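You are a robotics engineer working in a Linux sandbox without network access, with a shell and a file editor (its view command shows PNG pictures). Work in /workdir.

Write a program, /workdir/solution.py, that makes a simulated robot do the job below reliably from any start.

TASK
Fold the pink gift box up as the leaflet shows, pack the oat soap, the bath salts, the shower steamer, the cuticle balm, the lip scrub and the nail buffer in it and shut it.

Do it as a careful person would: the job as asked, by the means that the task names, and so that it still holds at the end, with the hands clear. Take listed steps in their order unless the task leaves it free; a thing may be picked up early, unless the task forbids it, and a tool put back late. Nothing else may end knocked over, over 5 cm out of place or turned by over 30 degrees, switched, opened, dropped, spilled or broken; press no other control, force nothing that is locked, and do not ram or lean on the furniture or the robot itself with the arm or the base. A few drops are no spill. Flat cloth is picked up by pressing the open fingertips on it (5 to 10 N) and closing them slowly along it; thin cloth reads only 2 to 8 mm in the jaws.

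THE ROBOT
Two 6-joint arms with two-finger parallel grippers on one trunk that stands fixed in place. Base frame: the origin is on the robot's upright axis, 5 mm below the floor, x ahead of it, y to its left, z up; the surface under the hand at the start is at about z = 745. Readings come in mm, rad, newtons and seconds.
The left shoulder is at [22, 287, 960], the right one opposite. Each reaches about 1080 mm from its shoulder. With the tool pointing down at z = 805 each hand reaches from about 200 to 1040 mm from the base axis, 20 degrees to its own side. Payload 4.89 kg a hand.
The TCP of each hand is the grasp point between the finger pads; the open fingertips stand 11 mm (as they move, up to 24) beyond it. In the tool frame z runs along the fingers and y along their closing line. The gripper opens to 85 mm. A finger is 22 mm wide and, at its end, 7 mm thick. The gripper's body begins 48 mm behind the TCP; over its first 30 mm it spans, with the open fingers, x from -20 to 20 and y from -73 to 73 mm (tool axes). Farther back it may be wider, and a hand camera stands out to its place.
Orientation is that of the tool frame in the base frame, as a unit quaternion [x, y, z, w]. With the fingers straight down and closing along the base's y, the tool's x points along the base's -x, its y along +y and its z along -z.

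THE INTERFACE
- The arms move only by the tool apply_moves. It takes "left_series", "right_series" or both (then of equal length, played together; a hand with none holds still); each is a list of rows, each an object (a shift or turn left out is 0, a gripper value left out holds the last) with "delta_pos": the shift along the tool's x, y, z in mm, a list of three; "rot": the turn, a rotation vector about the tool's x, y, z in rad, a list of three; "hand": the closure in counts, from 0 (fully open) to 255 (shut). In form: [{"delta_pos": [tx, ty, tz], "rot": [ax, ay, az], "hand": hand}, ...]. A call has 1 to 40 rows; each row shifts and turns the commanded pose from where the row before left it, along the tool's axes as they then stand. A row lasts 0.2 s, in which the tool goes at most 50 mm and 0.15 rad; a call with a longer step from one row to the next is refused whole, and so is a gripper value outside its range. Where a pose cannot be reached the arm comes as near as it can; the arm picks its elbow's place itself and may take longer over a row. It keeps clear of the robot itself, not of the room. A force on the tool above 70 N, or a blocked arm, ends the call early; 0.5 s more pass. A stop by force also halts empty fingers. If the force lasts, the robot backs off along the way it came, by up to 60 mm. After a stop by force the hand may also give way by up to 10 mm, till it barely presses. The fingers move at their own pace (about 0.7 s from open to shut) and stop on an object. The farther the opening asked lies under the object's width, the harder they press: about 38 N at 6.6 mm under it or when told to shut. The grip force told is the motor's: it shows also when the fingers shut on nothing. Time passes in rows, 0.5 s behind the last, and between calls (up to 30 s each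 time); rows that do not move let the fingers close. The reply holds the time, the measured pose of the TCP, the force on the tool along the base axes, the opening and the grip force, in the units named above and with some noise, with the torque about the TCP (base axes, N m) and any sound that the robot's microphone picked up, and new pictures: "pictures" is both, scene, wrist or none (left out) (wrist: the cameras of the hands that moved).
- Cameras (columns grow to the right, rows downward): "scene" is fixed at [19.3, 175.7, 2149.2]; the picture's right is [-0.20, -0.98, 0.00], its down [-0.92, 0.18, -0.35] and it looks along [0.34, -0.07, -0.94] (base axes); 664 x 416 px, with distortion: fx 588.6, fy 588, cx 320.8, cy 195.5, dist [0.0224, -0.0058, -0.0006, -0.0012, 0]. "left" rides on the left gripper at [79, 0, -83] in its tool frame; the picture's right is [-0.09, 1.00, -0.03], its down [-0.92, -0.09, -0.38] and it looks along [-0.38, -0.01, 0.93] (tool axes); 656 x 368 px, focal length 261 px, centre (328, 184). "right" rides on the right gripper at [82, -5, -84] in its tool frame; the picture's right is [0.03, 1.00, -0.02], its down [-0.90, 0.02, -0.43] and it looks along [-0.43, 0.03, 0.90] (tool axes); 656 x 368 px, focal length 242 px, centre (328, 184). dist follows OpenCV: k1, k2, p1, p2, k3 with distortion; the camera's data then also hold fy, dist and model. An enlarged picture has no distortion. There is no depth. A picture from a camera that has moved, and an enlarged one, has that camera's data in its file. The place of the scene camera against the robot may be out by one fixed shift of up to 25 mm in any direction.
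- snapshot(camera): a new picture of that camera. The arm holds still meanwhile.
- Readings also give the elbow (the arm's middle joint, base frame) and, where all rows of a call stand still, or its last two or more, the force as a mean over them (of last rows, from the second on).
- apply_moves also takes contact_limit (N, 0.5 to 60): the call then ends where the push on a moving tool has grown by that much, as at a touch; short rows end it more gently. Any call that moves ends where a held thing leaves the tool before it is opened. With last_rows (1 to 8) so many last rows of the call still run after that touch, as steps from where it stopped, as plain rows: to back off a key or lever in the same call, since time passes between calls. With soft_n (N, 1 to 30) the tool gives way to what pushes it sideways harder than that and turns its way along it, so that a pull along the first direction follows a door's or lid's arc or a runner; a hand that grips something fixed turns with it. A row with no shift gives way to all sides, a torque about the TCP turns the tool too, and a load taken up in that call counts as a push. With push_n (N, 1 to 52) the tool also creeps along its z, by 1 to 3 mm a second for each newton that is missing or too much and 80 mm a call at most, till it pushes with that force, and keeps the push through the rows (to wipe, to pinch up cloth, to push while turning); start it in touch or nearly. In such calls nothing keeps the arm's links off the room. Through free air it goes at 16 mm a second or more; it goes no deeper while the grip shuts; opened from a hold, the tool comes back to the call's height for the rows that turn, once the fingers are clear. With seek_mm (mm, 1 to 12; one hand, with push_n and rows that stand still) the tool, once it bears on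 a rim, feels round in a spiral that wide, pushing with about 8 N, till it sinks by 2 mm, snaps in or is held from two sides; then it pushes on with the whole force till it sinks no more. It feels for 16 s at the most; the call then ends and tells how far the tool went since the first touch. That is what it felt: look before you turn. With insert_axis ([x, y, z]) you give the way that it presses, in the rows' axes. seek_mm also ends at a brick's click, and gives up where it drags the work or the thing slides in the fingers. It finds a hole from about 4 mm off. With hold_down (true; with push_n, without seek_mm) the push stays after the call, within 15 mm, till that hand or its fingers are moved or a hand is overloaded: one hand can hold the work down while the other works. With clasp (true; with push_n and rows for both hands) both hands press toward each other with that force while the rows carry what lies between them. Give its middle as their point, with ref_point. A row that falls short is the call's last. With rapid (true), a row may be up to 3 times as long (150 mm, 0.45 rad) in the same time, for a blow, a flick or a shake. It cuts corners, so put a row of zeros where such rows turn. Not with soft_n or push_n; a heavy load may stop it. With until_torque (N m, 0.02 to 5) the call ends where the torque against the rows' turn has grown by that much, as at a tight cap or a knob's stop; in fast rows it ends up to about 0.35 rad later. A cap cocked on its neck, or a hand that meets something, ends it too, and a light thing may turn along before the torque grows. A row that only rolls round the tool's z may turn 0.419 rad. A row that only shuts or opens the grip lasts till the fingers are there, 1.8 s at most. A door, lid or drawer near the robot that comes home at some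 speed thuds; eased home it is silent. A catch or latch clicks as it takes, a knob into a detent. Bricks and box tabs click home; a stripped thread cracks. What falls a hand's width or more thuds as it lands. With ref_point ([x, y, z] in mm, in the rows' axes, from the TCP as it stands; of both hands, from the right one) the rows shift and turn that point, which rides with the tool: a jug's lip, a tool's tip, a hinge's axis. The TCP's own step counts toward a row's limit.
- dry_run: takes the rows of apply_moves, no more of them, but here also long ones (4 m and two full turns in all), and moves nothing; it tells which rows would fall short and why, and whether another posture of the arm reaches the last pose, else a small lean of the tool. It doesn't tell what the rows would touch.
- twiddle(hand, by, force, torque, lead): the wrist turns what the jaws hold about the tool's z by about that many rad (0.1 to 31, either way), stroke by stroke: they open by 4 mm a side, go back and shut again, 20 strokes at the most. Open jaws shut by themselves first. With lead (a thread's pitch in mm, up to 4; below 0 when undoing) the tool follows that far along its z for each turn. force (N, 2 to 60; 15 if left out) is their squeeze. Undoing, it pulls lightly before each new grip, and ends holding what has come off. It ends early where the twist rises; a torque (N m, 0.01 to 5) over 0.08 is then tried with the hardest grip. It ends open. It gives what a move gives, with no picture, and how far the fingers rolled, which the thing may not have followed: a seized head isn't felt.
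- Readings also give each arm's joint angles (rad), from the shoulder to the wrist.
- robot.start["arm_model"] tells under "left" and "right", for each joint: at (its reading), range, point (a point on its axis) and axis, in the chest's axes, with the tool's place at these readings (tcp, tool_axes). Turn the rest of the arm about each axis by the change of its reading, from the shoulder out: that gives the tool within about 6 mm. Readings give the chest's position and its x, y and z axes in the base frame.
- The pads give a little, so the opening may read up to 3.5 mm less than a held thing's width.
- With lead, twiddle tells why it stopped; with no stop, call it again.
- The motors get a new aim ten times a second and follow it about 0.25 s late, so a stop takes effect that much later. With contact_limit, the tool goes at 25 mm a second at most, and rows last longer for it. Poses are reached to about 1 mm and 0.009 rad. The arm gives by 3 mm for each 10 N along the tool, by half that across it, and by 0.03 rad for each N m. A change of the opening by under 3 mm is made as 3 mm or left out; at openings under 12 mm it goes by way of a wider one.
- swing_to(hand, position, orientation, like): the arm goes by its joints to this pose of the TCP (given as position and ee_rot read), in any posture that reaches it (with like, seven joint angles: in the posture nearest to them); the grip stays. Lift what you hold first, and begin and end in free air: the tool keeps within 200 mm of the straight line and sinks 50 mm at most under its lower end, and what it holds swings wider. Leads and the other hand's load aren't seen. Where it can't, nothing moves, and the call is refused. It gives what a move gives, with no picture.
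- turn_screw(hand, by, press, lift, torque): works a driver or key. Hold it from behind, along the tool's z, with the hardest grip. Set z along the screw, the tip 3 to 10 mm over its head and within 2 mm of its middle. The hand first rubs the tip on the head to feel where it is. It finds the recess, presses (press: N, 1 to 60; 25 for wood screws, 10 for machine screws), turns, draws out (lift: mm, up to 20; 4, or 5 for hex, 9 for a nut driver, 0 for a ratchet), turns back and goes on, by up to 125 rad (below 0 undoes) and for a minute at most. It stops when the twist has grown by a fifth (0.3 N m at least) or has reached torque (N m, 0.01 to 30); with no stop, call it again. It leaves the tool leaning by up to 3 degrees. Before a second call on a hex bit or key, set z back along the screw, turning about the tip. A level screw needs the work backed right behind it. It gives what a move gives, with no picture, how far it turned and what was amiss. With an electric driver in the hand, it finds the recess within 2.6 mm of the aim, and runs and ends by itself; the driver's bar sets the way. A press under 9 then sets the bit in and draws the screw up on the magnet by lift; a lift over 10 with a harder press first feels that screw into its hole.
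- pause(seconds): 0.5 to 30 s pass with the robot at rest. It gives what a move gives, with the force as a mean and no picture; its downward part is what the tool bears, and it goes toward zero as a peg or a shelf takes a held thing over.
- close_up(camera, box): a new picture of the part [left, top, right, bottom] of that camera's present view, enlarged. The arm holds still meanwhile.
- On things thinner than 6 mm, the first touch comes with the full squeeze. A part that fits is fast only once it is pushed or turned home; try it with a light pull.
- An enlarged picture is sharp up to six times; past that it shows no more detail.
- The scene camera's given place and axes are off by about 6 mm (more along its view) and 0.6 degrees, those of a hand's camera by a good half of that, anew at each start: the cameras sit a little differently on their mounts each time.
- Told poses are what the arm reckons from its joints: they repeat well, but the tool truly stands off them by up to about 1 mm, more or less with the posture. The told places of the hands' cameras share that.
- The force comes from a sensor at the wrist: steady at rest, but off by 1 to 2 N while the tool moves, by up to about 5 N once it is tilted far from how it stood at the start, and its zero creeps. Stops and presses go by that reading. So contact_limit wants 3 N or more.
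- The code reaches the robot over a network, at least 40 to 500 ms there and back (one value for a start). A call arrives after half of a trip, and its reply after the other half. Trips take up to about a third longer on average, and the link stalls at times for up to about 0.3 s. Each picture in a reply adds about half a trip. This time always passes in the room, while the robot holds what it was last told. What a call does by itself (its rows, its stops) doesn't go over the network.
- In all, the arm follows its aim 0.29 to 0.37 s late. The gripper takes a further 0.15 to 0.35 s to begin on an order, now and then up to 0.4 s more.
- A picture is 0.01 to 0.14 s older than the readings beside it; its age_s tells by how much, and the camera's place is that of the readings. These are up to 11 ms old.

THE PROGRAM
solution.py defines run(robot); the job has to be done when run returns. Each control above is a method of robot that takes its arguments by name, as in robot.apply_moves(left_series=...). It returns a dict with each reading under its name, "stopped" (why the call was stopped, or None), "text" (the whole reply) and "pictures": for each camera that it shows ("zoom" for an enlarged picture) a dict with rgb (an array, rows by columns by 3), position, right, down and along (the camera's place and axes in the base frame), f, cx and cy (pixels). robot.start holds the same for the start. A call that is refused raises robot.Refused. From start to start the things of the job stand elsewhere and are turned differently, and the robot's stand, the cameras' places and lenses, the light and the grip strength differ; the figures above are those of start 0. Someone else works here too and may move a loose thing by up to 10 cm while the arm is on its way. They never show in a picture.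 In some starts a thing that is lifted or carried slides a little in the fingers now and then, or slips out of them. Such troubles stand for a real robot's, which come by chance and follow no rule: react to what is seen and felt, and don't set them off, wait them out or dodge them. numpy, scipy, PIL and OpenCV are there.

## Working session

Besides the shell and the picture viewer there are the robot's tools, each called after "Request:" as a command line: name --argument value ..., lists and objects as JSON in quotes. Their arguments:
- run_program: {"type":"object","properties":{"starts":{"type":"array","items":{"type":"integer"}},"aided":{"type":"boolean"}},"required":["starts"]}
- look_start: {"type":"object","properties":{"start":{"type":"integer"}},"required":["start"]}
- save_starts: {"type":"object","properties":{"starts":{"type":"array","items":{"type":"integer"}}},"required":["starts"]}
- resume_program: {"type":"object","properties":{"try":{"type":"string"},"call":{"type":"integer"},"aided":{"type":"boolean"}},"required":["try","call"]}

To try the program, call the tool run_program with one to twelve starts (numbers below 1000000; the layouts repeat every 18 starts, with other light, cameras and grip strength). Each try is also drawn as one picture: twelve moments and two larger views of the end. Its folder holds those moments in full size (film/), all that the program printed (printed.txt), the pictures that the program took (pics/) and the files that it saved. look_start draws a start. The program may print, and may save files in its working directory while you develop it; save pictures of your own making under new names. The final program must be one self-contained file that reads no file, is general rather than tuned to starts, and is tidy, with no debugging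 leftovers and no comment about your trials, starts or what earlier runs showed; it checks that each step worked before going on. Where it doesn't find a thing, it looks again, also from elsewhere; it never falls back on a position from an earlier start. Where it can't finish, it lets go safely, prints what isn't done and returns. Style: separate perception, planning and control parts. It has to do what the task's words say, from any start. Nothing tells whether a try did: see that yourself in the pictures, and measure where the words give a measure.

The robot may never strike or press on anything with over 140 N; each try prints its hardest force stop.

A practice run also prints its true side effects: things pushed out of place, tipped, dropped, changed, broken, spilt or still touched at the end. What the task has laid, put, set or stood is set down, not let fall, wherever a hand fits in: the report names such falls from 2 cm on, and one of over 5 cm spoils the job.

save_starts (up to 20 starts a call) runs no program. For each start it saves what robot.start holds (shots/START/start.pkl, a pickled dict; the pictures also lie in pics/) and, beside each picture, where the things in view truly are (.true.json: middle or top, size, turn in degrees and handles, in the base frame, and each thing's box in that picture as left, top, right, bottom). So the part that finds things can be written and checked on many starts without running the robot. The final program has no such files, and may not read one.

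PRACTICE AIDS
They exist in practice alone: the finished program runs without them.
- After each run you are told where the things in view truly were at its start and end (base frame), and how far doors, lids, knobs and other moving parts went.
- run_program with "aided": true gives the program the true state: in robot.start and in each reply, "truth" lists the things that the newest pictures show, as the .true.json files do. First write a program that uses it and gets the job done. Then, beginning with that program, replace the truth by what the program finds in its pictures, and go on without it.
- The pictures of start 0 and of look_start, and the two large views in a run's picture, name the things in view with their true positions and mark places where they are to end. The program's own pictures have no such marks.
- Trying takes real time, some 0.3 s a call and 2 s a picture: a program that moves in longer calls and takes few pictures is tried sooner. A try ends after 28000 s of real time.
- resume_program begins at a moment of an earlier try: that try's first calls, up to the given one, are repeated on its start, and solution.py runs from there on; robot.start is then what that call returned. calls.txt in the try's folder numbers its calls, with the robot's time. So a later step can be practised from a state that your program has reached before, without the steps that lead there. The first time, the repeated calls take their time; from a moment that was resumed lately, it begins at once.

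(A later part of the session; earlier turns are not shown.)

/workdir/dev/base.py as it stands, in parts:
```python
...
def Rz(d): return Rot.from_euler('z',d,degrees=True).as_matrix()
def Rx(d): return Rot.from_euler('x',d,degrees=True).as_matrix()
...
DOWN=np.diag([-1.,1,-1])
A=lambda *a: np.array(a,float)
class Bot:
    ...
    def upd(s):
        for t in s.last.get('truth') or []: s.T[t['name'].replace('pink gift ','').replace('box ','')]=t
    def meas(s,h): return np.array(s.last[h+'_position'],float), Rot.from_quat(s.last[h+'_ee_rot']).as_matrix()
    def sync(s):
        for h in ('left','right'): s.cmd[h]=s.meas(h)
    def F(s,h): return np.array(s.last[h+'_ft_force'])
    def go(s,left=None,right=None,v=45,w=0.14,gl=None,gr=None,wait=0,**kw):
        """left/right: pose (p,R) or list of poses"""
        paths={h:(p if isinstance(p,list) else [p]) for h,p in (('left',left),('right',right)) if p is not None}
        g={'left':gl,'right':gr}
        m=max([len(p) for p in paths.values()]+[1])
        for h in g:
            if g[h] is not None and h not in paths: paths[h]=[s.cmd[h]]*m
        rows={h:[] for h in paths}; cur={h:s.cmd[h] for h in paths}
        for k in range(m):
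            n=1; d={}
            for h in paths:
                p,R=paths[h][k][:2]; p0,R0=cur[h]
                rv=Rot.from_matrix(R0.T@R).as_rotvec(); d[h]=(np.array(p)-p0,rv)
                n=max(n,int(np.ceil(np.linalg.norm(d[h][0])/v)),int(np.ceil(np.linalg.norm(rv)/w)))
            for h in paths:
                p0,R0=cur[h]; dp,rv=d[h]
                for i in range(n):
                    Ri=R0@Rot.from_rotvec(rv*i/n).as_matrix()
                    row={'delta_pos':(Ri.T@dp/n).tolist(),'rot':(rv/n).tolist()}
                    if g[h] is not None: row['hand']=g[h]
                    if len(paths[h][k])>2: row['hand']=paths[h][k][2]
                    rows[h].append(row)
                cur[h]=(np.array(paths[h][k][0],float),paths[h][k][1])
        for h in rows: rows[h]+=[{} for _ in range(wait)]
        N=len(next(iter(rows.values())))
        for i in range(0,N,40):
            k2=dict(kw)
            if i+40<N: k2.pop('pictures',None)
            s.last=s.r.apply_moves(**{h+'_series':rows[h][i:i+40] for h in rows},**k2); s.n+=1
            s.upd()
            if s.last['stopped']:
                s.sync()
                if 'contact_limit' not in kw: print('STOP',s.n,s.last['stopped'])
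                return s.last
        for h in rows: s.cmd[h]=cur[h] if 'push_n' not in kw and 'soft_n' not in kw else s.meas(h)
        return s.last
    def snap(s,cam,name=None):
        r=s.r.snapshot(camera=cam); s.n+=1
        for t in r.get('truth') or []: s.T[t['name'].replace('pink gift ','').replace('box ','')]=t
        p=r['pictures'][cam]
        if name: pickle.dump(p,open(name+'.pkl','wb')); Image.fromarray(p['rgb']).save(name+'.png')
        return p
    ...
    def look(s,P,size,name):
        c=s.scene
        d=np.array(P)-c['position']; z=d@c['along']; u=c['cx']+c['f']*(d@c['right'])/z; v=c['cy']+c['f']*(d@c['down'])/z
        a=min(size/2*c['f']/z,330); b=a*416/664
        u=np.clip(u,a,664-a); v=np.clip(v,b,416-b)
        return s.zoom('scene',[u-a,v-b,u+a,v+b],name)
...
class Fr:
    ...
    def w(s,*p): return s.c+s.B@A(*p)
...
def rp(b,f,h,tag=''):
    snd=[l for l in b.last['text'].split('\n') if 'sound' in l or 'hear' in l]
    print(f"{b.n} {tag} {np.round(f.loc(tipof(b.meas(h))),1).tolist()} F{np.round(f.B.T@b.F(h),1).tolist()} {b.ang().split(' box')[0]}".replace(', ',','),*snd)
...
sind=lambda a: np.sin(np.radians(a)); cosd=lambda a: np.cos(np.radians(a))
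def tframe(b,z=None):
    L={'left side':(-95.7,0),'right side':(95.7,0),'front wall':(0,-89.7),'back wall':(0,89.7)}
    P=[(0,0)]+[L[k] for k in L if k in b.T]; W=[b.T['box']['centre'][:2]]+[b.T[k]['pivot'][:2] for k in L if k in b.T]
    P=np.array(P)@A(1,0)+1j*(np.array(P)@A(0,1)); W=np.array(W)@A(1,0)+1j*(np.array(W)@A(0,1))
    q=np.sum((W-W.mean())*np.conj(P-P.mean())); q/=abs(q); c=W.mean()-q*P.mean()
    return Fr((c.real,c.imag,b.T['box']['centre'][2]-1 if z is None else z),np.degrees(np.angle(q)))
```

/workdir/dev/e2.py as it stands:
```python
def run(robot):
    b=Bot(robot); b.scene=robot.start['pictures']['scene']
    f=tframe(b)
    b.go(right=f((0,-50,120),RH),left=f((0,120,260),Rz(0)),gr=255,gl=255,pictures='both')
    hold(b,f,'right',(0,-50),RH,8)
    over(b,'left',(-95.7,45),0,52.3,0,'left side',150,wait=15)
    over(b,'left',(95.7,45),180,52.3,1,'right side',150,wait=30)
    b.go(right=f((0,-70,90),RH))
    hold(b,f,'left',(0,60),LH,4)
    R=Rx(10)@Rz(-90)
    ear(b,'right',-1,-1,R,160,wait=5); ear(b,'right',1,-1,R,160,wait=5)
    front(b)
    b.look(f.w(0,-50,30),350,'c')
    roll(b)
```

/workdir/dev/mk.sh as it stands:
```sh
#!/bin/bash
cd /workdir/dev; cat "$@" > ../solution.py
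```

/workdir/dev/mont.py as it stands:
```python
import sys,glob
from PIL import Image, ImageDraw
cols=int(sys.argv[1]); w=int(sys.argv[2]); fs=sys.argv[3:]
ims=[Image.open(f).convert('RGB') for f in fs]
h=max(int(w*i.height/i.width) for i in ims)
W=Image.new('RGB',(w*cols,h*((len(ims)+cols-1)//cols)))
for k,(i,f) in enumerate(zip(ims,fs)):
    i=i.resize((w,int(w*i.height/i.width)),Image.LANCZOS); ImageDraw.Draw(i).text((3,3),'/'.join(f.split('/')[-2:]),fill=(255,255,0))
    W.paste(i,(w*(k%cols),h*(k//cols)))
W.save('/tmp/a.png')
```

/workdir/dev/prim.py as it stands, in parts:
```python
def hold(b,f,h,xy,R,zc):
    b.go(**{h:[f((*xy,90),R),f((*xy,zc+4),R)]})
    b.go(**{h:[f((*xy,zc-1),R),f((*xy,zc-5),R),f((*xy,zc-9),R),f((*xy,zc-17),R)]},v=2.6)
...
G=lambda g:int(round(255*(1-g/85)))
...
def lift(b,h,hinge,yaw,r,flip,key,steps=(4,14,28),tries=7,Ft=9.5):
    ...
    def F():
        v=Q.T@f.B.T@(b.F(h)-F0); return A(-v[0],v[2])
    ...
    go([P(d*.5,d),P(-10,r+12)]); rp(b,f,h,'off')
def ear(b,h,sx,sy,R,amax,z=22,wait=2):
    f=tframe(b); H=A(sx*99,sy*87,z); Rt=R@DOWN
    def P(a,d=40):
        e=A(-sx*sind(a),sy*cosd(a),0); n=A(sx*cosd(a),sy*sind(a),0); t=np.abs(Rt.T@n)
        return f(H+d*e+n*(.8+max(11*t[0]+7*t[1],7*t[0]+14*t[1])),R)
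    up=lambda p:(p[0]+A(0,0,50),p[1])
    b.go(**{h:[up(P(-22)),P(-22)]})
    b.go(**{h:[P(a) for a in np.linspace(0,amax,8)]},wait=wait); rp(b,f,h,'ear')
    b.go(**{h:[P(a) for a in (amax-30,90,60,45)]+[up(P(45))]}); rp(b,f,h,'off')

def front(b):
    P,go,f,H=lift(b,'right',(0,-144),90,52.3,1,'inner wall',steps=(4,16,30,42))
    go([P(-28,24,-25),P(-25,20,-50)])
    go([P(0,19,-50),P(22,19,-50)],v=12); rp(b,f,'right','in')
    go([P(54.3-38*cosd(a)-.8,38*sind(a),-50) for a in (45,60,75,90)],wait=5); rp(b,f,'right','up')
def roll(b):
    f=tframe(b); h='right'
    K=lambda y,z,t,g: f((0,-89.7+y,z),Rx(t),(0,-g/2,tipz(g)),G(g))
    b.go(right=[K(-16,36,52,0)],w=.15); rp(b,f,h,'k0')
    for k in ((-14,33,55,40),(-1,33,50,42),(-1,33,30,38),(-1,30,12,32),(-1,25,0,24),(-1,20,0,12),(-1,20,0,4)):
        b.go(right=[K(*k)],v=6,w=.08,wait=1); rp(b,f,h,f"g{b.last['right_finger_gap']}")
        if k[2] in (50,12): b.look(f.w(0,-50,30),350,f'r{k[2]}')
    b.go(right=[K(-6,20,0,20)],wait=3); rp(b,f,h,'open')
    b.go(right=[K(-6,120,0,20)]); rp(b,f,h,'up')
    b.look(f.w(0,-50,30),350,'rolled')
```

Request:
resume_program --try "022_start9" --call 97 --aided true

```text
start 9: the program ran to its end; ended at 212 s after 37 calls; force stops 1, the hardest at 70 N; side effects: gift box is still touched; picture: runs/024_start9/film.png
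truly, at the start (base frame, mm): pink gift box middle [640.0, 192.0, 736.0], turned 6.0 degrees; oat soap middle [556.0, -88.0, 752.0], turned 32.0 degrees; pink gift box inside top [639.0, 193.0, 737.0], turned 6.0 degrees; bath salts middle [559.0, -170.0, 754.0], turned 64.0 degrees; shower steamer middle [621.0, -116.0, 753.0], turned -39.0 degrees; cuticle balm middle [635.0, -201.0, 751.0], turned 93.0 degrees; lip scrub middle [730.0, -97.0, 753.0], turned -72.0 degrees; nail buffer middle [740.0, -189.0, 752.0], turned 29.0 degrees; gift board middle [639.0, -139.0, 738.0], turned -98.0 degrees; pink gift box left side middle [518.0, 179.0, 736.0], turned to 0.0 degrees (shut 90.0, open 0.0); pink gift box left back ear middle [507.0, 294.0, 736.0], turned to 0.0 degrees (shut 90.0, open 0.0); pink gift box back wall middle [628.0, 307.0, 736.0], turned to -0.0 degrees (shut 90.0, open 0.0); pink gift box left front ear middle [530.0, 64.0, 736.0], turned to -0.0 degrees (shut 90.0, open 0.0); pink gift box front wall middle [651.0, 77.0, 736.0], turned to -0.0 degrees (shut 90.0, open 0.0); pink gift box left lid wing middle [503.0, 411.0, 736.0], turned to 0.0 degrees (shut 90.0, open 0.0); pink gift box wall top middle [654.0, 48.0, 736.0], turned to -0.0 degrees (shut 90.0, open 0.0)
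truly, at the end (base frame, mm): pink gift box middle [645.0, 194.0, 736.0], turned 5.0 degrees; oat soap middle [556.0, -88.0, 752.0], turned 32.0 degrees; pink gift box inside top [645.0, 195.0, 737.0], turned 5.0 degrees; bath salts middle [559.0, -170.0, 754.0], turned 64.0 degrees; shower steamer middle [621.0, -116.0, 753.0], turned -39.0 degrees; cuticle balm middle [635.0, -201.0, 751.0], turned 93.0 degrees; lip scrub middle [730.0, -97.0, 753.0], turned -72.0 degrees; nail buffer middle [740.0, -189.0, 752.0], turned 29.0 degrees; pink gift box back wall middle [635.0, 309.0, 736.0], turned to 0.0 degrees (shut 90.0, open 0.0); pink gift box inner wall middle [654.0, 95.0, 810.0], turned to 25.7 degrees (shut 90.0, open 0.0); pink gift box wall top middle [655.0, 82.0, 785.0], turned to 31.6 degrees (shut 90.0, open 0.0); pink gift box front wall middle [654.0, 93.0, 760.0], turned to 63.3 degrees (shut 90.0, open 0.0); pink gift box left back ear middle [535.0, 300.0, 762.0], turned to -0.0 degrees (shut 90.0, open 0.0); pink gift box right back ear middle [734.0, 317.0, 762.0], turned to -3.2 degrees (shut 90.0, open 0.0); pink gift box left front ear middle [582.0, 102.0, 766.0], turned to 92.1 degrees (shut 90.0, open 0.0); pink gift box right front ear middle [722.0, 114.0, 765.0], turned to 92.1 degrees (shut 90.0, open 0.0)
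truly, parts that move: pink gift box left side turns from 90 (shut) to 0 (open) degrees: 0 at the start, 0 to 80.5 on the way, 73.7 at the end; pink gift box left back ear turns from 90 (shut) to 0 (open) degrees: 0 at the start, 0 to 0 on the way, -0 at the end; pink gift box back wall turns from 90 (shut) to 0 (open) degrees: -0 at the start, -0 to -0 on the way, 0 at the end; pink gift box left front ear turns from 90 (shut) to 0 (open) degrees: -0 at the start, -0 to 155.9 on the way, 92.1 at the end; pink gift box front wall turns from 90 (shut) to 0 (open) degrees: -0 at the start, -0 to 110.6 on the way, 63.3 at the end; pink gift box left lid wing turns from 90 (shut) to 0 (open) degrees: 0 at the start, 0 to 0 on the way, 0 at the end; pink gift box wall top turns from 90 (shut) to 0 (open) degrees: -0 at the start, -0 to 62.9 on the way, 31.6 at the end; pink gift box right back ear turns from 90 (shut) to 0 (open) degrees: -3.2 at the start, -3.2 to -3.2 on the way, -3.2 at the end
6 ear [-70.4,-55.1,22.3] F[0.5,-0.1,0.8] lfe=151 rbe=-3 ls=74 rs=85
7 off [-81.8,-127.1,72.3] F[0.2,1.5,0.3] lfe=81 rbe=-3 ls=74 rs=85
9 ear [69.5,-55.3,22.5] F[0.4,0.7,1.2] lfe=81 rbe=-3 ls=74 rs=78 wt=1 rfe=152
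10 off [81.4,-126.8,71.5] F[0.4,0.9,0.1] lfe=81 rbe=-3 ls=74 rs=78 wt=1 rfe=82
18 inner wall OK  p1:14,4@0.5>0 11,-0@2.2>2 11,1@13.2>8 9,2@24.6>14 9,4@33.3>26 [-0.5  0.5]
 7,4@32.5>40
22 in [-0.2,-129.6,10.6] F[0.3,-1.7,0.3] lfe=81 rbe=-3 ls=74 rs=78 fw=31 wt=4 iw=18 rfe=82
23 up [-0.0,-98.5,29.7] F[2.8,-1.7,1.6] lfe=88 rbe=-3 ls=74 rs=78 fw=84 wt=3 iw=18 rfe=88
25 k0 [0.2,-107.0,36.5] F[0.9,-0.3,0.9] lfe=84 rbe=-3 ls=74 rs=78 fw=73 wt=3 iw=18 rfe=85
26 g40.0 [0.2,-91.6,48.9] F[0.3,-0.1,1.6] lfe=105 rbe=-3 ls=74 rs=78 fw=94 wt=6 iw=21 rfe=109
27 g42.9 [0.1,-77.1,48.5] F[0.5,-2.0,0.9] lfe=133 rbe=-3 ls=74 rs=78 fw=105 wt=7 iw=23 rfe=136
29 g39.2 [0.1,-72.8,45.8] F[1.1,1.7,9.8] lfe=145 rbe=-3 ls=74 rs=78 fw=109 wt=15 iw=43 rfe=145
30 g34.8 [-0.0,-72.4,50.3] F[-5.5,0.8,34.1] lfe=153 rbe=-3 ls=74 rs=78 fw=111 wt=15 iw=48 rfe=153
32 g27.5 [0.1,-69.8,54.1] F[-10.7,9.1,53.9] lfe=155 rbe=-3 ls=74 rs=78 fw=110 wt=18 iw=48 rfe=155
33 g18.5 [0.1,-68.7,54.7] F[-7.2,27.7,60.5] lfe=156 rbe=-3 ls=74 rs=78 fw=106 wt=24 iw=49 rfe=156
STOP 34 stopped in row 2 (right hand): the force on the tool passed its limit at 70 N (the readings are from after the stop); the commanded pose is now the measured one
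34 g4.4 [1.5,-72.6,56.5] F[-0.3,-4.2,7.4] lfe=140 rbe=-3 ls=74 rs=78 fw=100 wt=49 iw=27 rfe=140
35 open [1.9,-83.0,26.0] F[4.1,1.7,17.2] lfe=128 rbe=-3 ls=74 rs=78 fw=88 wt=63 iw=35 rfe=116
STOP 36 stopped in row 3 (right hand): the held thing left the tool; the commanded pose is now the measured one
36 up [-0.3,-84.0,101.1] F[0.2,0.4,1.0] lfe=92 rbe=-3 ls=74 rs=78 fw=63 wt=32 iw=26 rfe=92
```

```bash
cd /workdir/runs/024_start9 && python3 ../../dev/mont.py 2 660 c.png r50.png r12.png rolled.png; sed -n 118,124p calls.txt
```

```text
118 186.3 s apply_moves
119 188.2 s apply_moves
120 190.8 s apply_moves
121 191.0 s close_up
122 194.2 s apply_moves
123 196.0 s apply_moves
124 197.7 s apply_moves
```

View /tmp/a.png

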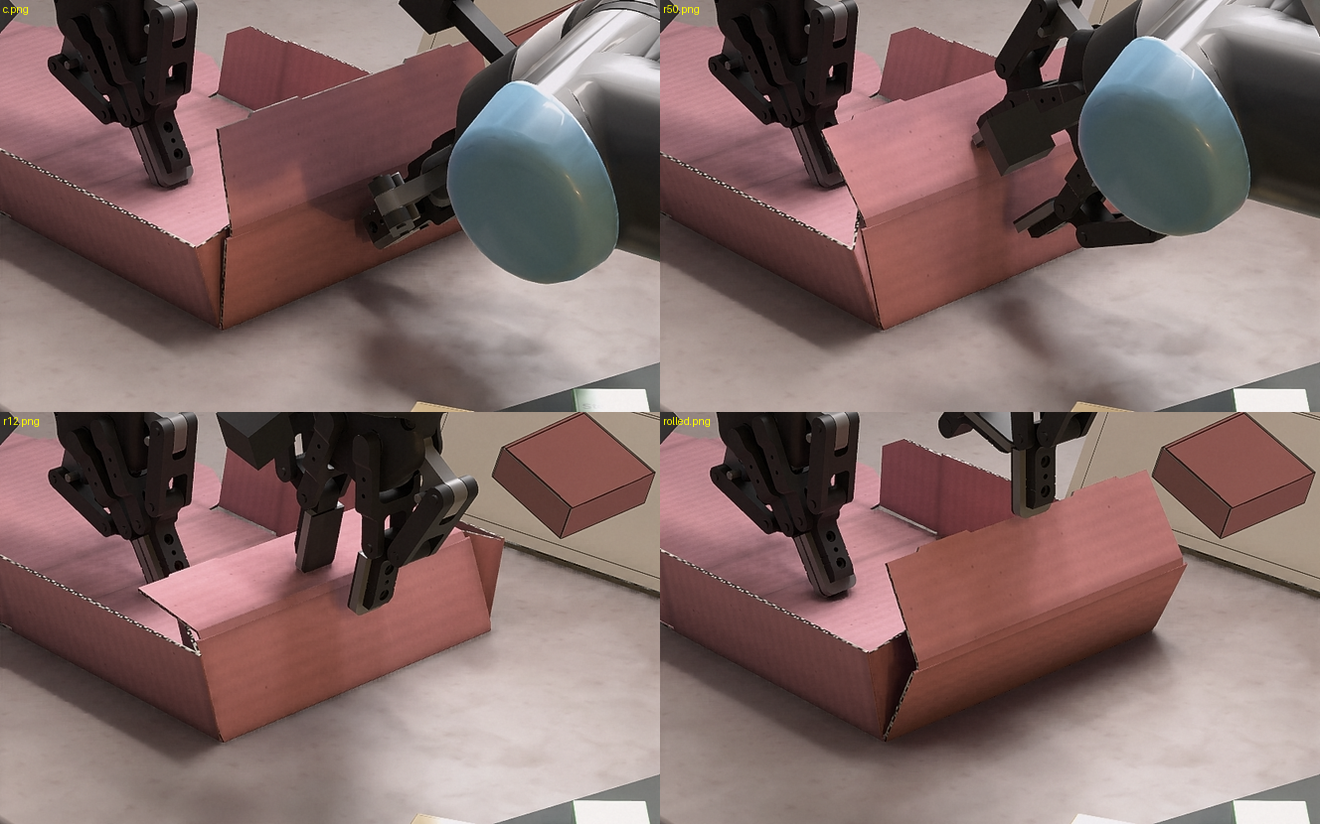

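```bash
cd /workdir
python3 - <<'EOF'
s=open('dev/base.py').read()
a=s.index("    def go(s,"); e=s.index("    def snap(")
s=s[:a]+'''    def go(s,left=None,right=None,v=45,w=0.14,gl=None,gr=None,wait=0,**kw):
        paths={h:(p if isinstance(p,list) else [p]) for h,p in (('left',left),('right',right)) if p is not None}
        g={'left':gl,'right':gr}
        m=max([len(p) for p in paths.values()]+[1])
        for h in g:
            if g[h] is not None and h not in paths: paths[h]=[s.cmd[h]]*m
        seq={h:[] for h in paths}; cur={h:s.cmd[h] for h in paths}
        for k in range(m):
            n=1; d={}
            for h in paths:
                p,R=paths[h][k][:2]; p0,R0=cur[h]
                rv=Rot.from_matrix(R0.T@R).as_rotvec(); d[h]=(np.array(p)-p0,rv)
                n=max(n,int(np.ceil(np.linalg.norm(d[h][0])/v)),int(np.ceil(np.linalg.norm(rv)/w)))
            for h in paths:
                p0,R0=cur[h]; dp,rv=d[h]
                seq[h]+=[(p0+dp*i/n,R0@Rot.from_rotvec(rv*i/n).as_matrix(),paths[h][k][2] if len(paths[h][k])>2 else g[h]) for i in range(1,n+1)]
                cur[h]=seq[h][-1][:2]
        for h in seq: seq[h]+=[seq[h][-1][:2]+(None,)]*wait
        N=len(next(iter(seq.values())))
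        for i in range(0,N,40):
            k2=dict(kw); rows={}; before=dict(s.cmd)
            if i+40<N: k2.pop('pictures',None)
            for h in seq:
                p0,R0=s.cmd[h]; rows[h+'_series']=[]
                for p,R,gg in seq[h][i:i+40]:
                    row={'delta_pos':(R0.T@(p-p0)).tolist(),'rot':Rot.from_matrix(R0.T@R).as_rotvec().tolist()}
                    if p is p0: row={}
                    if gg is not None: row['hand']=gg
                    rows[h+'_series'].append(row); p0,R0=p,R
                s.cmd[h]=(p0,R0)
            s.last=s.r.apply_moves(**rows,**k2); s.n+=1
            s.upd()
            st=s.last['stopped']
            if st:
                s.sync()
                if 'contact_limit' not in kw: print('STOP',s.n,st[:90])
                o=[h for h in before if h not in seq]
                if o and np.linalg.norm(before[o[0]][0]-s.cmd[o[0]][0])>3:
                    keep=s.last; s.go(**{o[0]:before[o[0]]},v=3)
                    if o[0] in st:
                        import re; j=i+int(re.search(r'row (\\d+)',st).group(1))-1
                        return s.go(**{h:seq[h][j:] for h in seq},v=v,w=w,**kw)
                    s.last['stopped']=st
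                return s.last
        if 'push_n' in kw or 'soft_n' in kw:
            for h in seq: s.cmd[h]=s.meas(h)
        return s.last
'''+s[e:]
open('dev/base.py','w').write(s)
s=open('dev/prim.py').read()
s=s.replace("    go([P(-28,24,-25),P(-25,20,-50)])\n","    go([P(-14,36,0),P(-1.5,38,0)],wait=2); rp(b,f,'right','pre')\n    go([P(-26,26,-25),P(-22,20,-50)])\n")
s=s.replace("((-14,33,55,40),(-1,33,50,42),(-1,33,30,38),(-1,30,12,32),(-1,25,0,24),(-1,20,0,12),(-1,20,0,4))","((-14,30,60,58),(-1,30,60,58),(-1,30,43,52),(-1,30,28,45),(-1,28,13,36),(-1,25,0,24),(-1,20,0,12),(-1,20,0,4))").replace("in (50,12)","in (28,)")
s=s.replace("        if k[2] in","        if np.linalg.norm(b.F(h))>25: break\n        if k[2] in")
open('dev/prim.py','w').write(s)
s=open('dev/e2.py').read()
s=s.replace("150,wait=15","155,wait=55").replace("150,wait=30","155,wait=55").replace("160,wait=5","135,wait=2")
open('dev/e2.py','w').write(s)
EOF
dev/mk.sh base.py prim.py e2.py
```

```text
(no output)
```

Request:
run_program --starts '[9,16]' --aided true

```text
start 9: the program ran to its end; ended at 161 s after 79 calls; force stops 4, the hardest at 106 N; side effects: gift box is still touched; picture: runs/025_start9/film.png
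truly, at the start (base frame, mm): pink gift box middle [640.0, 192.0, 736.0], turned 6.0 degrees; oat soap middle [556.0, -88.0, 752.0], turned 32.0 degrees; pink gift box inside top [639.0, 193.0, 737.0], turned 6.0 degrees; bath salts middle [559.0, -170.0, 754.0], turned 64.0 degrees; shower steamer middle [621.0, -116.0, 753.0], turned -39.0 degrees; cuticle balm middle [635.0, -201.0, 751.0], turned 93.0 degrees; lip scrub middle [730.0, -97.0, 753.0], turned -72.0 degrees; nail buffer middle [740.0, -189.0, 752.0], turned 29.0 degrees; gift board middle [639.0, -139.0, 738.0], turned -98.0 degrees; pink gift box left side middle [518.0, 179.0, 736.0], turned to 0.0 degrees (shut 90.0, open 0.0); pink gift box left back ear middle [507.0, 294.0, 736.0], turned to 0.0 degrees (shut 90.0, open 0.0); pink gift box back wall middle [628.0, 307.0, 736.0], turned to -0.0 degrees (shut 90.0, open 0.0); pink gift box left front ear middle [530.0, 64.0, 736.0], turned to -0.0 degrees (shut 90.0, open 0.0); pink gift box front wall middle [651.0, 77.0, 736.0], turned to -0.0 degrees (shut 90.0, open 0.0); pink gift box left lid wing middle [503.0, 411.0, 736.0], turned to 0.0 degrees (shut 90.0, open 0.0); pink gift box wall top middle [654.0, 48.0, 736.0], turned to -0.0 degrees (shut 90.0, open 0.0)
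truly, at the end (base frame, mm): pink gift box middle [633.0, 264.0, 736.0], turned 11.0 degrees; oat soap middle [556.0, -88.0, 752.0], turned 32.0 degrees; pink gift box inside top [632.0, 265.0, 737.0], turned 11.0 degrees; bath salts middle [559.0, -170.0, 754.0], turned 64.0 degrees; shower steamer middle [621.0, -116.0, 753.0], turned -39.0 degrees; cuticle balm middle [635.0, -201.0, 751.0], turned 93.0 degrees; lip scrub middle [730.0, -97.0, 753.0], turned -72.0 degrees; nail buffer middle [740.0, -189.0, 752.0], turned 29.0 degrees; pink gift box inner wall middle [656.0, 145.0, 807.0], turned to 39.6 degrees (shut 90.0, open 0.0); pink gift box right side middle [731.0, 284.0, 762.0], turned to 81.1 degrees (shut 90.0, open 0.0); pink gift box wall top middle [656.0, 144.0, 779.0], turned to 4.0 degrees (shut 90.0, open 0.0); pink gift box front wall middle [653.0, 161.0, 757.0], turned to 52.0 degrees (shut 90.0, open 0.0); pink gift box back wall middle [610.0, 378.0, 736.0], turned to 0.0 degrees (shut 90.0, open 0.0); pink gift box right front ear middle [720.0, 188.0, 766.0], turned to 81.2 degrees (shut 90.0, open 0.0); pink gift box left side middle [518.0, 242.0, 753.0], turned to 38.7 degrees (shut 90.0, open 0.0); pink gift box left front ear middle [554.0, 147.0, 773.0], turned to 65.1 degrees (shut 90.0, open 0.0)
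truly, parts that move: pink gift box left side turns from 90 (shut) to 0 (open) degrees: 0 at the start, 0 to 149.7 on the way, 38.7 at the end; pink gift box left back ear turns from 90 (shut) to 0 (open) degrees: 0 at the start, -27.7 to 0 on the way, -12.2 at the end; pink gift box back wall turns from 90 (shut) to 0 (open) degrees: -0 at the start, -0 to 0.4 on the way, 0 at the end; pink gift box left front ear turns from 90 (shut) to 0 (open) degrees: -0 at the start, -27.7 to 113.8 on the way, 65.1 at the end; pink gift box front wall turns from 90 (shut) to 0 (open) degrees: -0 at the start, -0.1 to 94.3 on the way, 52 at the end; pink gift box left lid wing turns from 90 (shut) to 0 (open) degrees: 0 at the start, 0 to 0 on the way, 0 at the end; pink gift box wall top turns from 90 (shut) to 0 (open) degrees: -0 at the start, -0.8 to 17.1 on the way, 4 at the end; pink gift box inner wall turns from 90 (shut) to 0 (open) degrees: -0 at the start, -0 to 72.9 on the way, 39.6 at the end
1>25 [ 4.1 -0. ]
 10,7@32.3>51
23 over [-68.6,45.1,20.5] F[-1.7,-0.3,6.7] ls=150 lbe=-28 lfe=-28
24 off [-116.2,45.1,64.2] F[-0.2,0.8,-0.4] ls=89 lbe=-12 lfe=-12
31 right side OK  p1:11,0@-0.1>0 11,-0@3.0>3 10,-0@11.5>13 8,1@22.7>26 [ 0.6 -0.1]
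 11,8@34.5>51
35 over [71.7,44.9,21.5] F[3.1,1.8,5.6] ls=89 lbe=-12 lfe=-12 rfe=-28 rs=150 rbe=-28
36 off [117.4,45.2,64.4] F[0.1,-0.6,-0.8] ls=89 lbe=-12 lfe=-12 rfe=-12 rs=90 rbe=-12
STOP 41 stopped in row 10 (left hand): the force on the tool passed its limit at 70 N (the reading
43 ear [-61.4,-70.0,22.8] F[-1.2,-1.0,2.9] ls=125 lbe=-12 lfe=1 rfe=-12 rs=89 rbe=-12
44 off [-83.0,-126.3,72.3] F[0.5,0.3,0.5] ls=89 lbe=-12 lfe=6 rfe=-12 rs=89 rbe=-12
STOP 46 stopped in row 10 (right hand): the force on the tool passed its limit at 72 N (the readin
47 ear [70.1,-99.7,35.8] F[0.1,-0.3,0.4] ls=89 lbe=-12 lfe=6 wt=1 iw=1 rfe=42 rs=92 rbe=-12
48 off [82.0,-128.0,72.5] F[0.6,0.4,1.2] ls=89 lbe=-12 lfe=6 wt=1 iw=1 rfe=25 rs=90 rbe=-12
56 inner wall OK  p1:12,2@0.4>1 11,-0@2.2>2 9,1@13.9>9 10,3@25.4>16 7,4@33.9>29 [-1.5  0.4]
 6,5@32.5>46
59 pre [2.4,-171.5,38.6] F[1.2,-34.7,2.0] ls=82 lbe=-12 lfe=7 wt=2 iw=73 rfe=25 rs=90 rbe=-12
61 in [2.4,-145.2,12.4] F[-1.6,-36.7,1.8] ls=71 lbe=-12 lfe=8 fw=1 wt=4 iw=71 rfe=25 rs=89 rbe=-12
STOP 62 stopped in row 6 (left hand): the force on the tool passed its limit at 106 N (the reading
STOP 64 stopped in row 3 (left hand): the force on the tool passed its limit at 77 N (the readings
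66 up [2.4,-104.6,32.9] F[2.5,-13.7,6.5] ls=40 lbe=-12 lfe=18 fw=12 wt=4 iw=70 rfe=27 rs=69 rbe=-12
68 k0 [8.5,-118.5,59.4] F[9.4,-26.2,44.8] ls=16 lbe=-12 lfe=55 fw=45 wt=7 iw=71 rfe=67 rs=67 rbe=-12
69 g58.1 [-0.2,-86.0,53.3] F[1.1,0.1,2.1] ls=16 lbe=-12 lfe=86 fw=80 wt=5 iw=51 rfe=86 rs=68 rbe=-12
70 g58.1 [-0.0,-72.5,53.1] F[1.7,-1.2,1.3] ls=17 lbe=-12 lfe=95 fw=89 wt=5 iw=50 rfe=98 rs=69 rbe=-12
71 g52.4 [0.2,-70.3,46.8] F[-0.7,-2.4,6.4] ls=18 lbe=-12 lfe=106 fw=94 wt=8 iw=62 rfe=105 rs=77 rbe=-12
72 g47.5 [0.3,-71.5,49.7] F[-4.2,-5.4,21.2] ls=17 lbe=-12 lfe=110 fw=94 wt=13 iw=63 rfe=108 rs=78 rbe=-12
74 g39.6 [0.7,-70.2,53.6] F[-9.3,0.4,40.6] ls=17 lbe=-12 lfe=113 fw=94 wt=17 iw=64 rfe=112 rs=80 rbe=-12
75 open [0.7,-69.3,57.4] F[-9.4,28.2,62.7] ls=16 lbe=-12 lfe=114 fw=94 wt=12 iw=72 rfe=112 rs=80 rbe=-12
STOP 76 stopped in row 3 (right hand): the held thing left the tool; the commanded pose is now the
78 up [-0.7,-85.2,120.4] F[0.5,0.1,0.5] ls=39 lbe=-12 lfe=65 fw=52 wt=4 iw=40 rfe=81 rs=81 rbe=-12

start 16: the program ran to its end; ended at 165 s after 79 calls; force stops 3, the hardest at 90 N; side effects: gift box is still touched; picture: runs/025_start16/film.png
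truly, at the start (base frame, mm): pink gift box middle [502.0, 180.0, 748.0], turned 8.0 degrees; oat soap middle [427.0, -70.0, 764.0], turned 178.0 degrees; pink gift box inside top [501.0, 181.0, 749.0], turned 8.0 degrees; bath salts middle [422.0, -151.0, 765.0], turned -98.0 degrees; shower steamer middle [503.0, -94.0, 765.0], turned -151.0 degrees; cuticle balm middle [505.0, -161.0, 763.0], turned 67.0 degrees; lip scrub middle [595.0, -70.0, 765.0], turned 154.0 degrees; nail buffer middle [581.0, -181.0, 764.0], turned 97.0 degrees; pink gift box front wall middle [519.0, 65.0, 748.0], turned to -0.0 degrees (shut 90.0, open 0.0); pink gift box right side middle [622.0, 198.0, 748.0], turned to 0.0 degrees (shut 90.0, open 0.0); pink gift box wall top middle [523.0, 37.0, 748.0], turned to -0.0 degrees (shut 90.0, open 0.0); pink gift box right front ear middle [639.0, 82.0, 748.0], turned to -0.0 degrees (shut 90.0, open 0.0); pink gift box inner wall middle [527.0, 10.0, 748.0], turned to -0.0 degrees (shut 90.0, open 0.0); pink gift box back wall middle [485.0, 294.0, 748.0], turned to -0.0 degrees (shut 90.0, open 0.0); pink gift box left side middle [381.0, 162.0, 748.0], turned to -0.0 degrees (shut 90.0, open 0.0); coral towel middle [694.0, -369.0, 769.0], its own corners [[664.0, -253.0, 753.0], [616.0, -357.0, 754.0], [585.0, -474.0, 755.0], [694.0, -275.0, 790.0]], 29% lying open
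truly, at the end (base frame, mm): pink gift box middle [494.0, 252.0, 748.0], turned 13.0 degrees; oat soap middle [427.0, -70.0, 764.0], turned 178.0 degrees; pink gift box inside top [494.0, 253.0, 749.0], turned 13.0 degrees; bath salts middle [422.0, -151.0, 765.0], turned -98.0 degrees; shower steamer middle [503.0, -94.0, 765.0], turned -151.0 degrees; cuticle balm middle [505.0, -161.0, 763.0], turned 67.0 degrees; lip scrub middle [595.0, -70.0, 765.0], turned 154.0 degrees; nail buffer middle [581.0, -181.0, 764.0], turned 97.0 degrees; pink gift box inner wall middle [518.0, 148.0, 802.0], turned to 94.6 degrees (shut 90.0, open 0.0); pink gift box right side middle [603.0, 277.0, 769.0], turned to 52.4 degrees (shut 90.0, open 0.0); pink gift box wall top middle [523.0, 128.0, 787.0], turned to 9.9 degrees (shut 90.0, open 0.0); pink gift box back wall middle [468.0, 365.0, 748.0], turned to 0.0 degrees (shut 90.0, open 0.0); pink gift box front wall middle [518.0, 147.0, 767.0], turned to 45.3 degrees (shut 90.0, open 0.0); pink gift box left side middle [384.0, 227.0, 768.0], turned to 50.4 degrees (shut 90.0, open 0.0); pink gift box right front ear middle [600.0, 189.0, 786.0], turned to 94.3 degrees (shut 90.0, open 0.0); pink gift box left front ear middle [425.0, 149.0, 787.0], turned to 94.2 degrees (shut 90.0, open 0.0)
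truly, parts that move: pink gift box front wall turns from 90 (shut) to 0 (open) degrees: -0 at the start, -2.1 to 97 on the way, 45.3 at the end; pink gift box right side turns from 90 (shut) to 0 (open) degrees: 0 at the start, 0 to 152.4 on the way, 52.4 at the end; pink gift box wall top turns from 90 (shut) to 0 (open) degrees: -0 at the start, -0.9 to 22.9 on the way, 9.9 at the end; pink gift box right front ear turns from 90 (shut) to 0 (open) degrees: -0 at the start, -39.1 to 155.1 on the way, 94.3 at the end; pink gift box inner wall turns from 90 (shut) to 0 (open) degrees: -0 at the start, -0 to 155.9 on the way, 94.6 at the end; pink gift box back wall turns from 90 (shut) to 0 (open) degrees: -0 at the start, -0 to 0.5 on the way, 0 at the end; pink gift box left side turns from 90 (shut) to 0 (open) degrees: -0 at the start, -0 to 153.2 on the way, 50.4 at the end; pink gift box left front ear turns from 90 (shut) to 0 (open) degrees: -0 at the start, -43.2 to 154.8 on the way, 94.2 at the end
ight hand): the force on the tool passed its limit at 71 N (the readin
41 ear [-60.9,-91.1,28.5] F[-3.3,-3.6,0.7] fw=-1 rs=90 wt=1 rfe=-18 iw=1 ls=98 lfe=16 lbe=-21 rbe=-18
42 off [-80.9,-126.9,71.9] F[-0.2,-0.5,1.1] fw=-1 rs=90 rfe=-18 iw=1 ls=92 lfe=12 lbe=-21 rbe=-18
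STOP 44 stopped in row 9 (right hand): the force on the tool passed its limit at 75 N (the reading
45 ear [73.1,-107.1,34.6] F[3.3,-2.1,-0.5] fw=-1 rs=98 rfe=16 iw=1 ls=91 lfe=12 lbe=-21 rbe=-18
46 off [82.4,-128.7,72.8] F[0.3,-0.6,0.3] rs=91 rfe=12 iw=1 ls=91 lfe=12 lbe=-21 rbe=-18
53 inner wall OK  p0:10,3@-0.2>1 10,-0@1.2>2 10,0@11.5>7 10,3@23.6>14 8,5@33.0>27 [-1.4 -0.2]
 3,1@30.6>41
56 pre [0.9,-164.5,39.9] F[-1.8,-16.3,4.6] fw=2 rs=83 wt=2 rfe=13 iw=80 ls=82 lfe=13 lbe=-21 rbe=-18
STOP 58 stopped in row 4 (left hand): the force on the tool passed its limit at 90 N (the readings
60 in [1.1,-135.7,12.0] F[0.0,-14.2,3.7] rs=77 wt=8 rfe=12 iw=74 ls=75 lfe=12 lbe=-21 rbe=-18
61 up [1.3,-105.4,36.6] F[-3.9,-21.1,17.7] fw=27 rs=33 wt=8 rfe=40 iw=72 ls=32 lfe=39 lbe=-21 rbe=-18
63 k0 [4.4,-115.0,53.6] F[1.7,-22.3,39.3] fw=59 rs=23 wt=12 rfe=74 iw=66 ls=22 lfe=74 lbe=-21 rbe=-18
64 g58.4 [0.1,-86.4,53.4] F[-0.2,-1.3,3.6] fw=83 rs=28 wt=4 rfe=92 iw=45 ls=27 lfe=91 lbe=-21 rbe=-18
65 g58.9 [0.1,-73.0,53.6] F[0.1,-1.3,4.0] fw=90 rs=29 wt=4 rfe=100 iw=45 ls=28 lfe=100 lbe=-21 rbe=-18
66 g50.9 [0.6,-70.5,46.9] F[-0.6,-0.2,4.9] fw=94 rs=30 wt=7 rfe=114 iw=62 ls=29 lfe=113 lbe=-21 rbe=-18
67 g46.7 [0.9,-69.7,42.0] F[-1.3,3.2,8.0] fw=97 rs=29 wt=10 rfe=126 iw=76 ls=28 lfe=125 lbe=-21 rbe=-18
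69 g36.8 [0.4,-74.4,32.2] F[0.1,0.9,3.5] fw=97 rs=42 wt=13 rfe=155 iw=107 ls=40 lfe=155 lbe=-21 rbe=-18
70 g24.8 [0.5,-80.0,25.7] F[-0.1,-0.6,2.5] fw=89 rs=48 wt=12 rfe=154 iw=133 ls=47 lfe=153 lbe=-21 rbe=-18
STOP 71 stopped in row 3 (right hand): the held thing left the tool; the commanded pose is now the
73 g12.5 [-0.1,-85.6,20.7] F[1.7,-2.8,-0.1] fw=90 rs=50 wt=21 rfe=115 iw=156 ls=49 lfe=114 lbe=-21 rbe=-18
STOP 74 stopped in row 2 (right hand): the held thing left the tool; the commanded pose is now the
STOP 75 stopped in row 4 (right hand): the held thing left the tool; the commanded pose is now the
76 g4.5 [0.0,-88.5,21.0] F[0.5,-2.2,2.5] fw=92 rs=52 wt=23 rfe=108 iw=156 ls=50 lfe=107 lbe=-21 rbe=-18
77 open [-0.1,-85.5,19.9] F[-0.0,-1.4,-0.4] fw=85 rs=52 wt=22 rfe=110 iw=156 ls=50 lfe=109 lbe=-21 rbe=-18
78 up [-0.8,-85.0,120.1] F[-0.4,-0.6,0.0] fw=45 rs=52 wt=10 rfe=94 iw=95 ls=50 lfe=94 lbe=-21 rbe=-18
```

```bash
cd /workdir && head -c 600 runs/025_start9/printed.txt; echo; head -c 700 runs/025_start16/printed.txt
python3 - <<'EOF'
s=open('dev/base.py').read()
s=s.replace("""                    if o[0] in st:
                        import re; j=i+int(re.search(r'row (\\d+)',st).group(1))-1
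                        return s.go(**{h:seq[h][j:] for h in seq},v=v,w=w,**kw)
                    s.last['stopped']=st
""","""                    s.last['stopped']=st
                if (o and o[0]+' hand' in st) or 'held thing' in st:
                    import re; j=i+int(re.search(r'row (\\d+)',st).group(1))-1
                    return s.go(**{h:seq[h][j:] for h in seq},v=v,w=w,**kw)
""")
open('dev/base.py','w').write(s)
s=open('dev/prim.py').read()
a=s.index("def ear("); e=s.index("def roll(")
s=s[:a]+'''def ear(b,h,sx,sy,amax,th=83,wait=2):
    f=tframe(b); u=A(sx*cosd(th),0,sind(th)); n=A(-sx*sind(th),0,cosd(th))
    def P(a,g,up=0):
        e=cosd(a)*A(0,sy,0)+sind(a)*n; x=sx*e
        return f(A(sx*95.7,sy*87,1)+(24+up)*u+32*e,np.c_[x,np.cross(-u,x),-u]@DOWN,g=G(g))
    b.go(**{h:[P(-5,50,55),P(-5,50)]})
    b.go(**{h:[P(-5,4)]},wait=1)
    b.go(**{h:[P(a,4) for a in np.linspace(10,amax,9)]},wait=wait,w=.15); rp(b,f,h,'ear')
    b.go(**{h:[P(a,4) for a in np.linspace(amax-16,amax*.5,4)]+[P(amax*.5,20),P(amax*.5,20,55)]},w=.15); rp(b,f,h,'off')
def front(b):
    f=tframe(b); LF=Rx(-35)@Rz(90)
    b.go(left=f((0,60,90),LH)); hold(b,f,'left',(0,-113),LF,8)
    P,go,f,H=lift(b,'right',(0,-144),90,52.3,1,'inner wall',steps=(4,16,30,42))
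    xb=H[0]+2.5
    for x,z,t in ((-14,16,-40),(-6.5,13,-30),(1,12,-22),(7,12,-18)):
        go([P(xb+x,z,t)],v=6); rp(b,f,'right','B')
        if np.linalg.norm(b.F('right'))>25: break
    b.look(f.w(0,-100,30),300,'b')
    go([P(xb-16,20,-50)]); rp(b,f,'right','off')
    b.go(left=f((0,-70,70),LF)); hold(b,f,'left',(0,60),LH,4)
    go([P(0,19,-50),P(22,19,-50)],v=12); rp(b,f,'right','in')
    if np.linalg.norm(b.F('right'))>15: raise SystemExit
    go([P(54.3-38*cosd(a)-.8,38*sind(a),-50) for a in (45,60,75,90)],wait=5); rp(b,f,'right','up')
'''+s[e:]
s=s.replace("(-14,30,60,58),(-1,30,60,58),(-1,30,43,52)","(-14,30,55,56),(-1,30,52,56),(-1,30,40,50)")
open('dev/prim.py','w').write(s)
s=open('dev/e2.py').read()
s=s.replace("155,wait=55","149,wait=60").replace("ear(b,'right',-1,-1,R,135,wait=2); ear(b,'right',1,-1,R,135,wait=2)","ear(b,'right',-1,-1,138); ear(b,'right',1,-1,138)")
open('dev/e2.py','w').write(s)
EOF
dev/mk.sh base.py prim.py e2.py
```

```text
11 left side FAIL  p2:9,2@-0.1>0 6,-2@2.7>3 8,-0@10.4>11 -1,-1@23.0>0 [ 1.5 -0.1]
19 left side OK  p1:11,3@-0.0>0 10,-1@2.1>2 10,-1@9.9>11 9,1@22.1>25 [ 4.1 -0. ]
 10,7@32.3>51
23 over [-68.6,45.1,20.5] F[-1.7,-0.3,6.7] ls=150 lbe=-28 lfe=-28
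24 off [-116.2,45.1,64.2] F[-0.2,0.8,-0.4] ls=89 lbe=-12 lfe=-12
31 right side OK  p1:11,0@-0.1>0 11,-0@3.0>3 10,-0@11.5>13 8,1@22.7>26 [ 0.6 -0.1]
 11,8@34.5>51
35 over [71.7,44.9,21.5] F[3.1,1.8,5.6] ls=89 lbe=-12 lfe=-12 rfe=-28 rs=150 rbe=-28
36 off [117.4,45.2,64.4] F[0.1,-0.6,-0.8] ls=89 lbe=-12 lfe=-12 rfe=-12 rs=90 rbe=-12
STOP 41 stopped in row 1
13 left side OK  p0:10,2@-6.2>-0 10,-1@-3.6>3 8,-2@4.4>12 11,1@16.1>26 [ 0.1 -6.2]
 4,1@29.6>56
17 over [-70.2,45.2,19.7] F[-4.2,0.6,4.4] ls=153 lfe=-43 lbe=-43
18 off [-116.5,45.2,63.8] F[-0.1,0.0,-0.2] ls=91 lfe=-22 lbe=-22
24 right side FAIL  p0:10,-1@-0.4>0 10,-1@2.7>3 9,-2@11.2>13 1,-0@21.7>3 [ 0.2 -0.4]
30 right side OK  p0:10,-0@0.2>3 10,-0@3.3>6 8,-1@11.4>16 8,0@22.8>29 [0.3 0.2]
 4,1@30.3>56
34 over [70.8,44.9,20.4] F[5.0,0.7,3.8] rs=152 rfe=-39 ls=91 lfe=-22 lbe=-22 rbe=-39
35 off [116.2,45.3,63.8] F[-0.2,-0.3,0.1] rs=91 rfe=-18 ls=91 lfe=-22 lbe=-22 rbe=-18
STOP 40 stopped in row 10 (right hand): the force on the tool passed its limit at 71 N (the readin
41 ear [-60.9,-91.1,28.5] 
```

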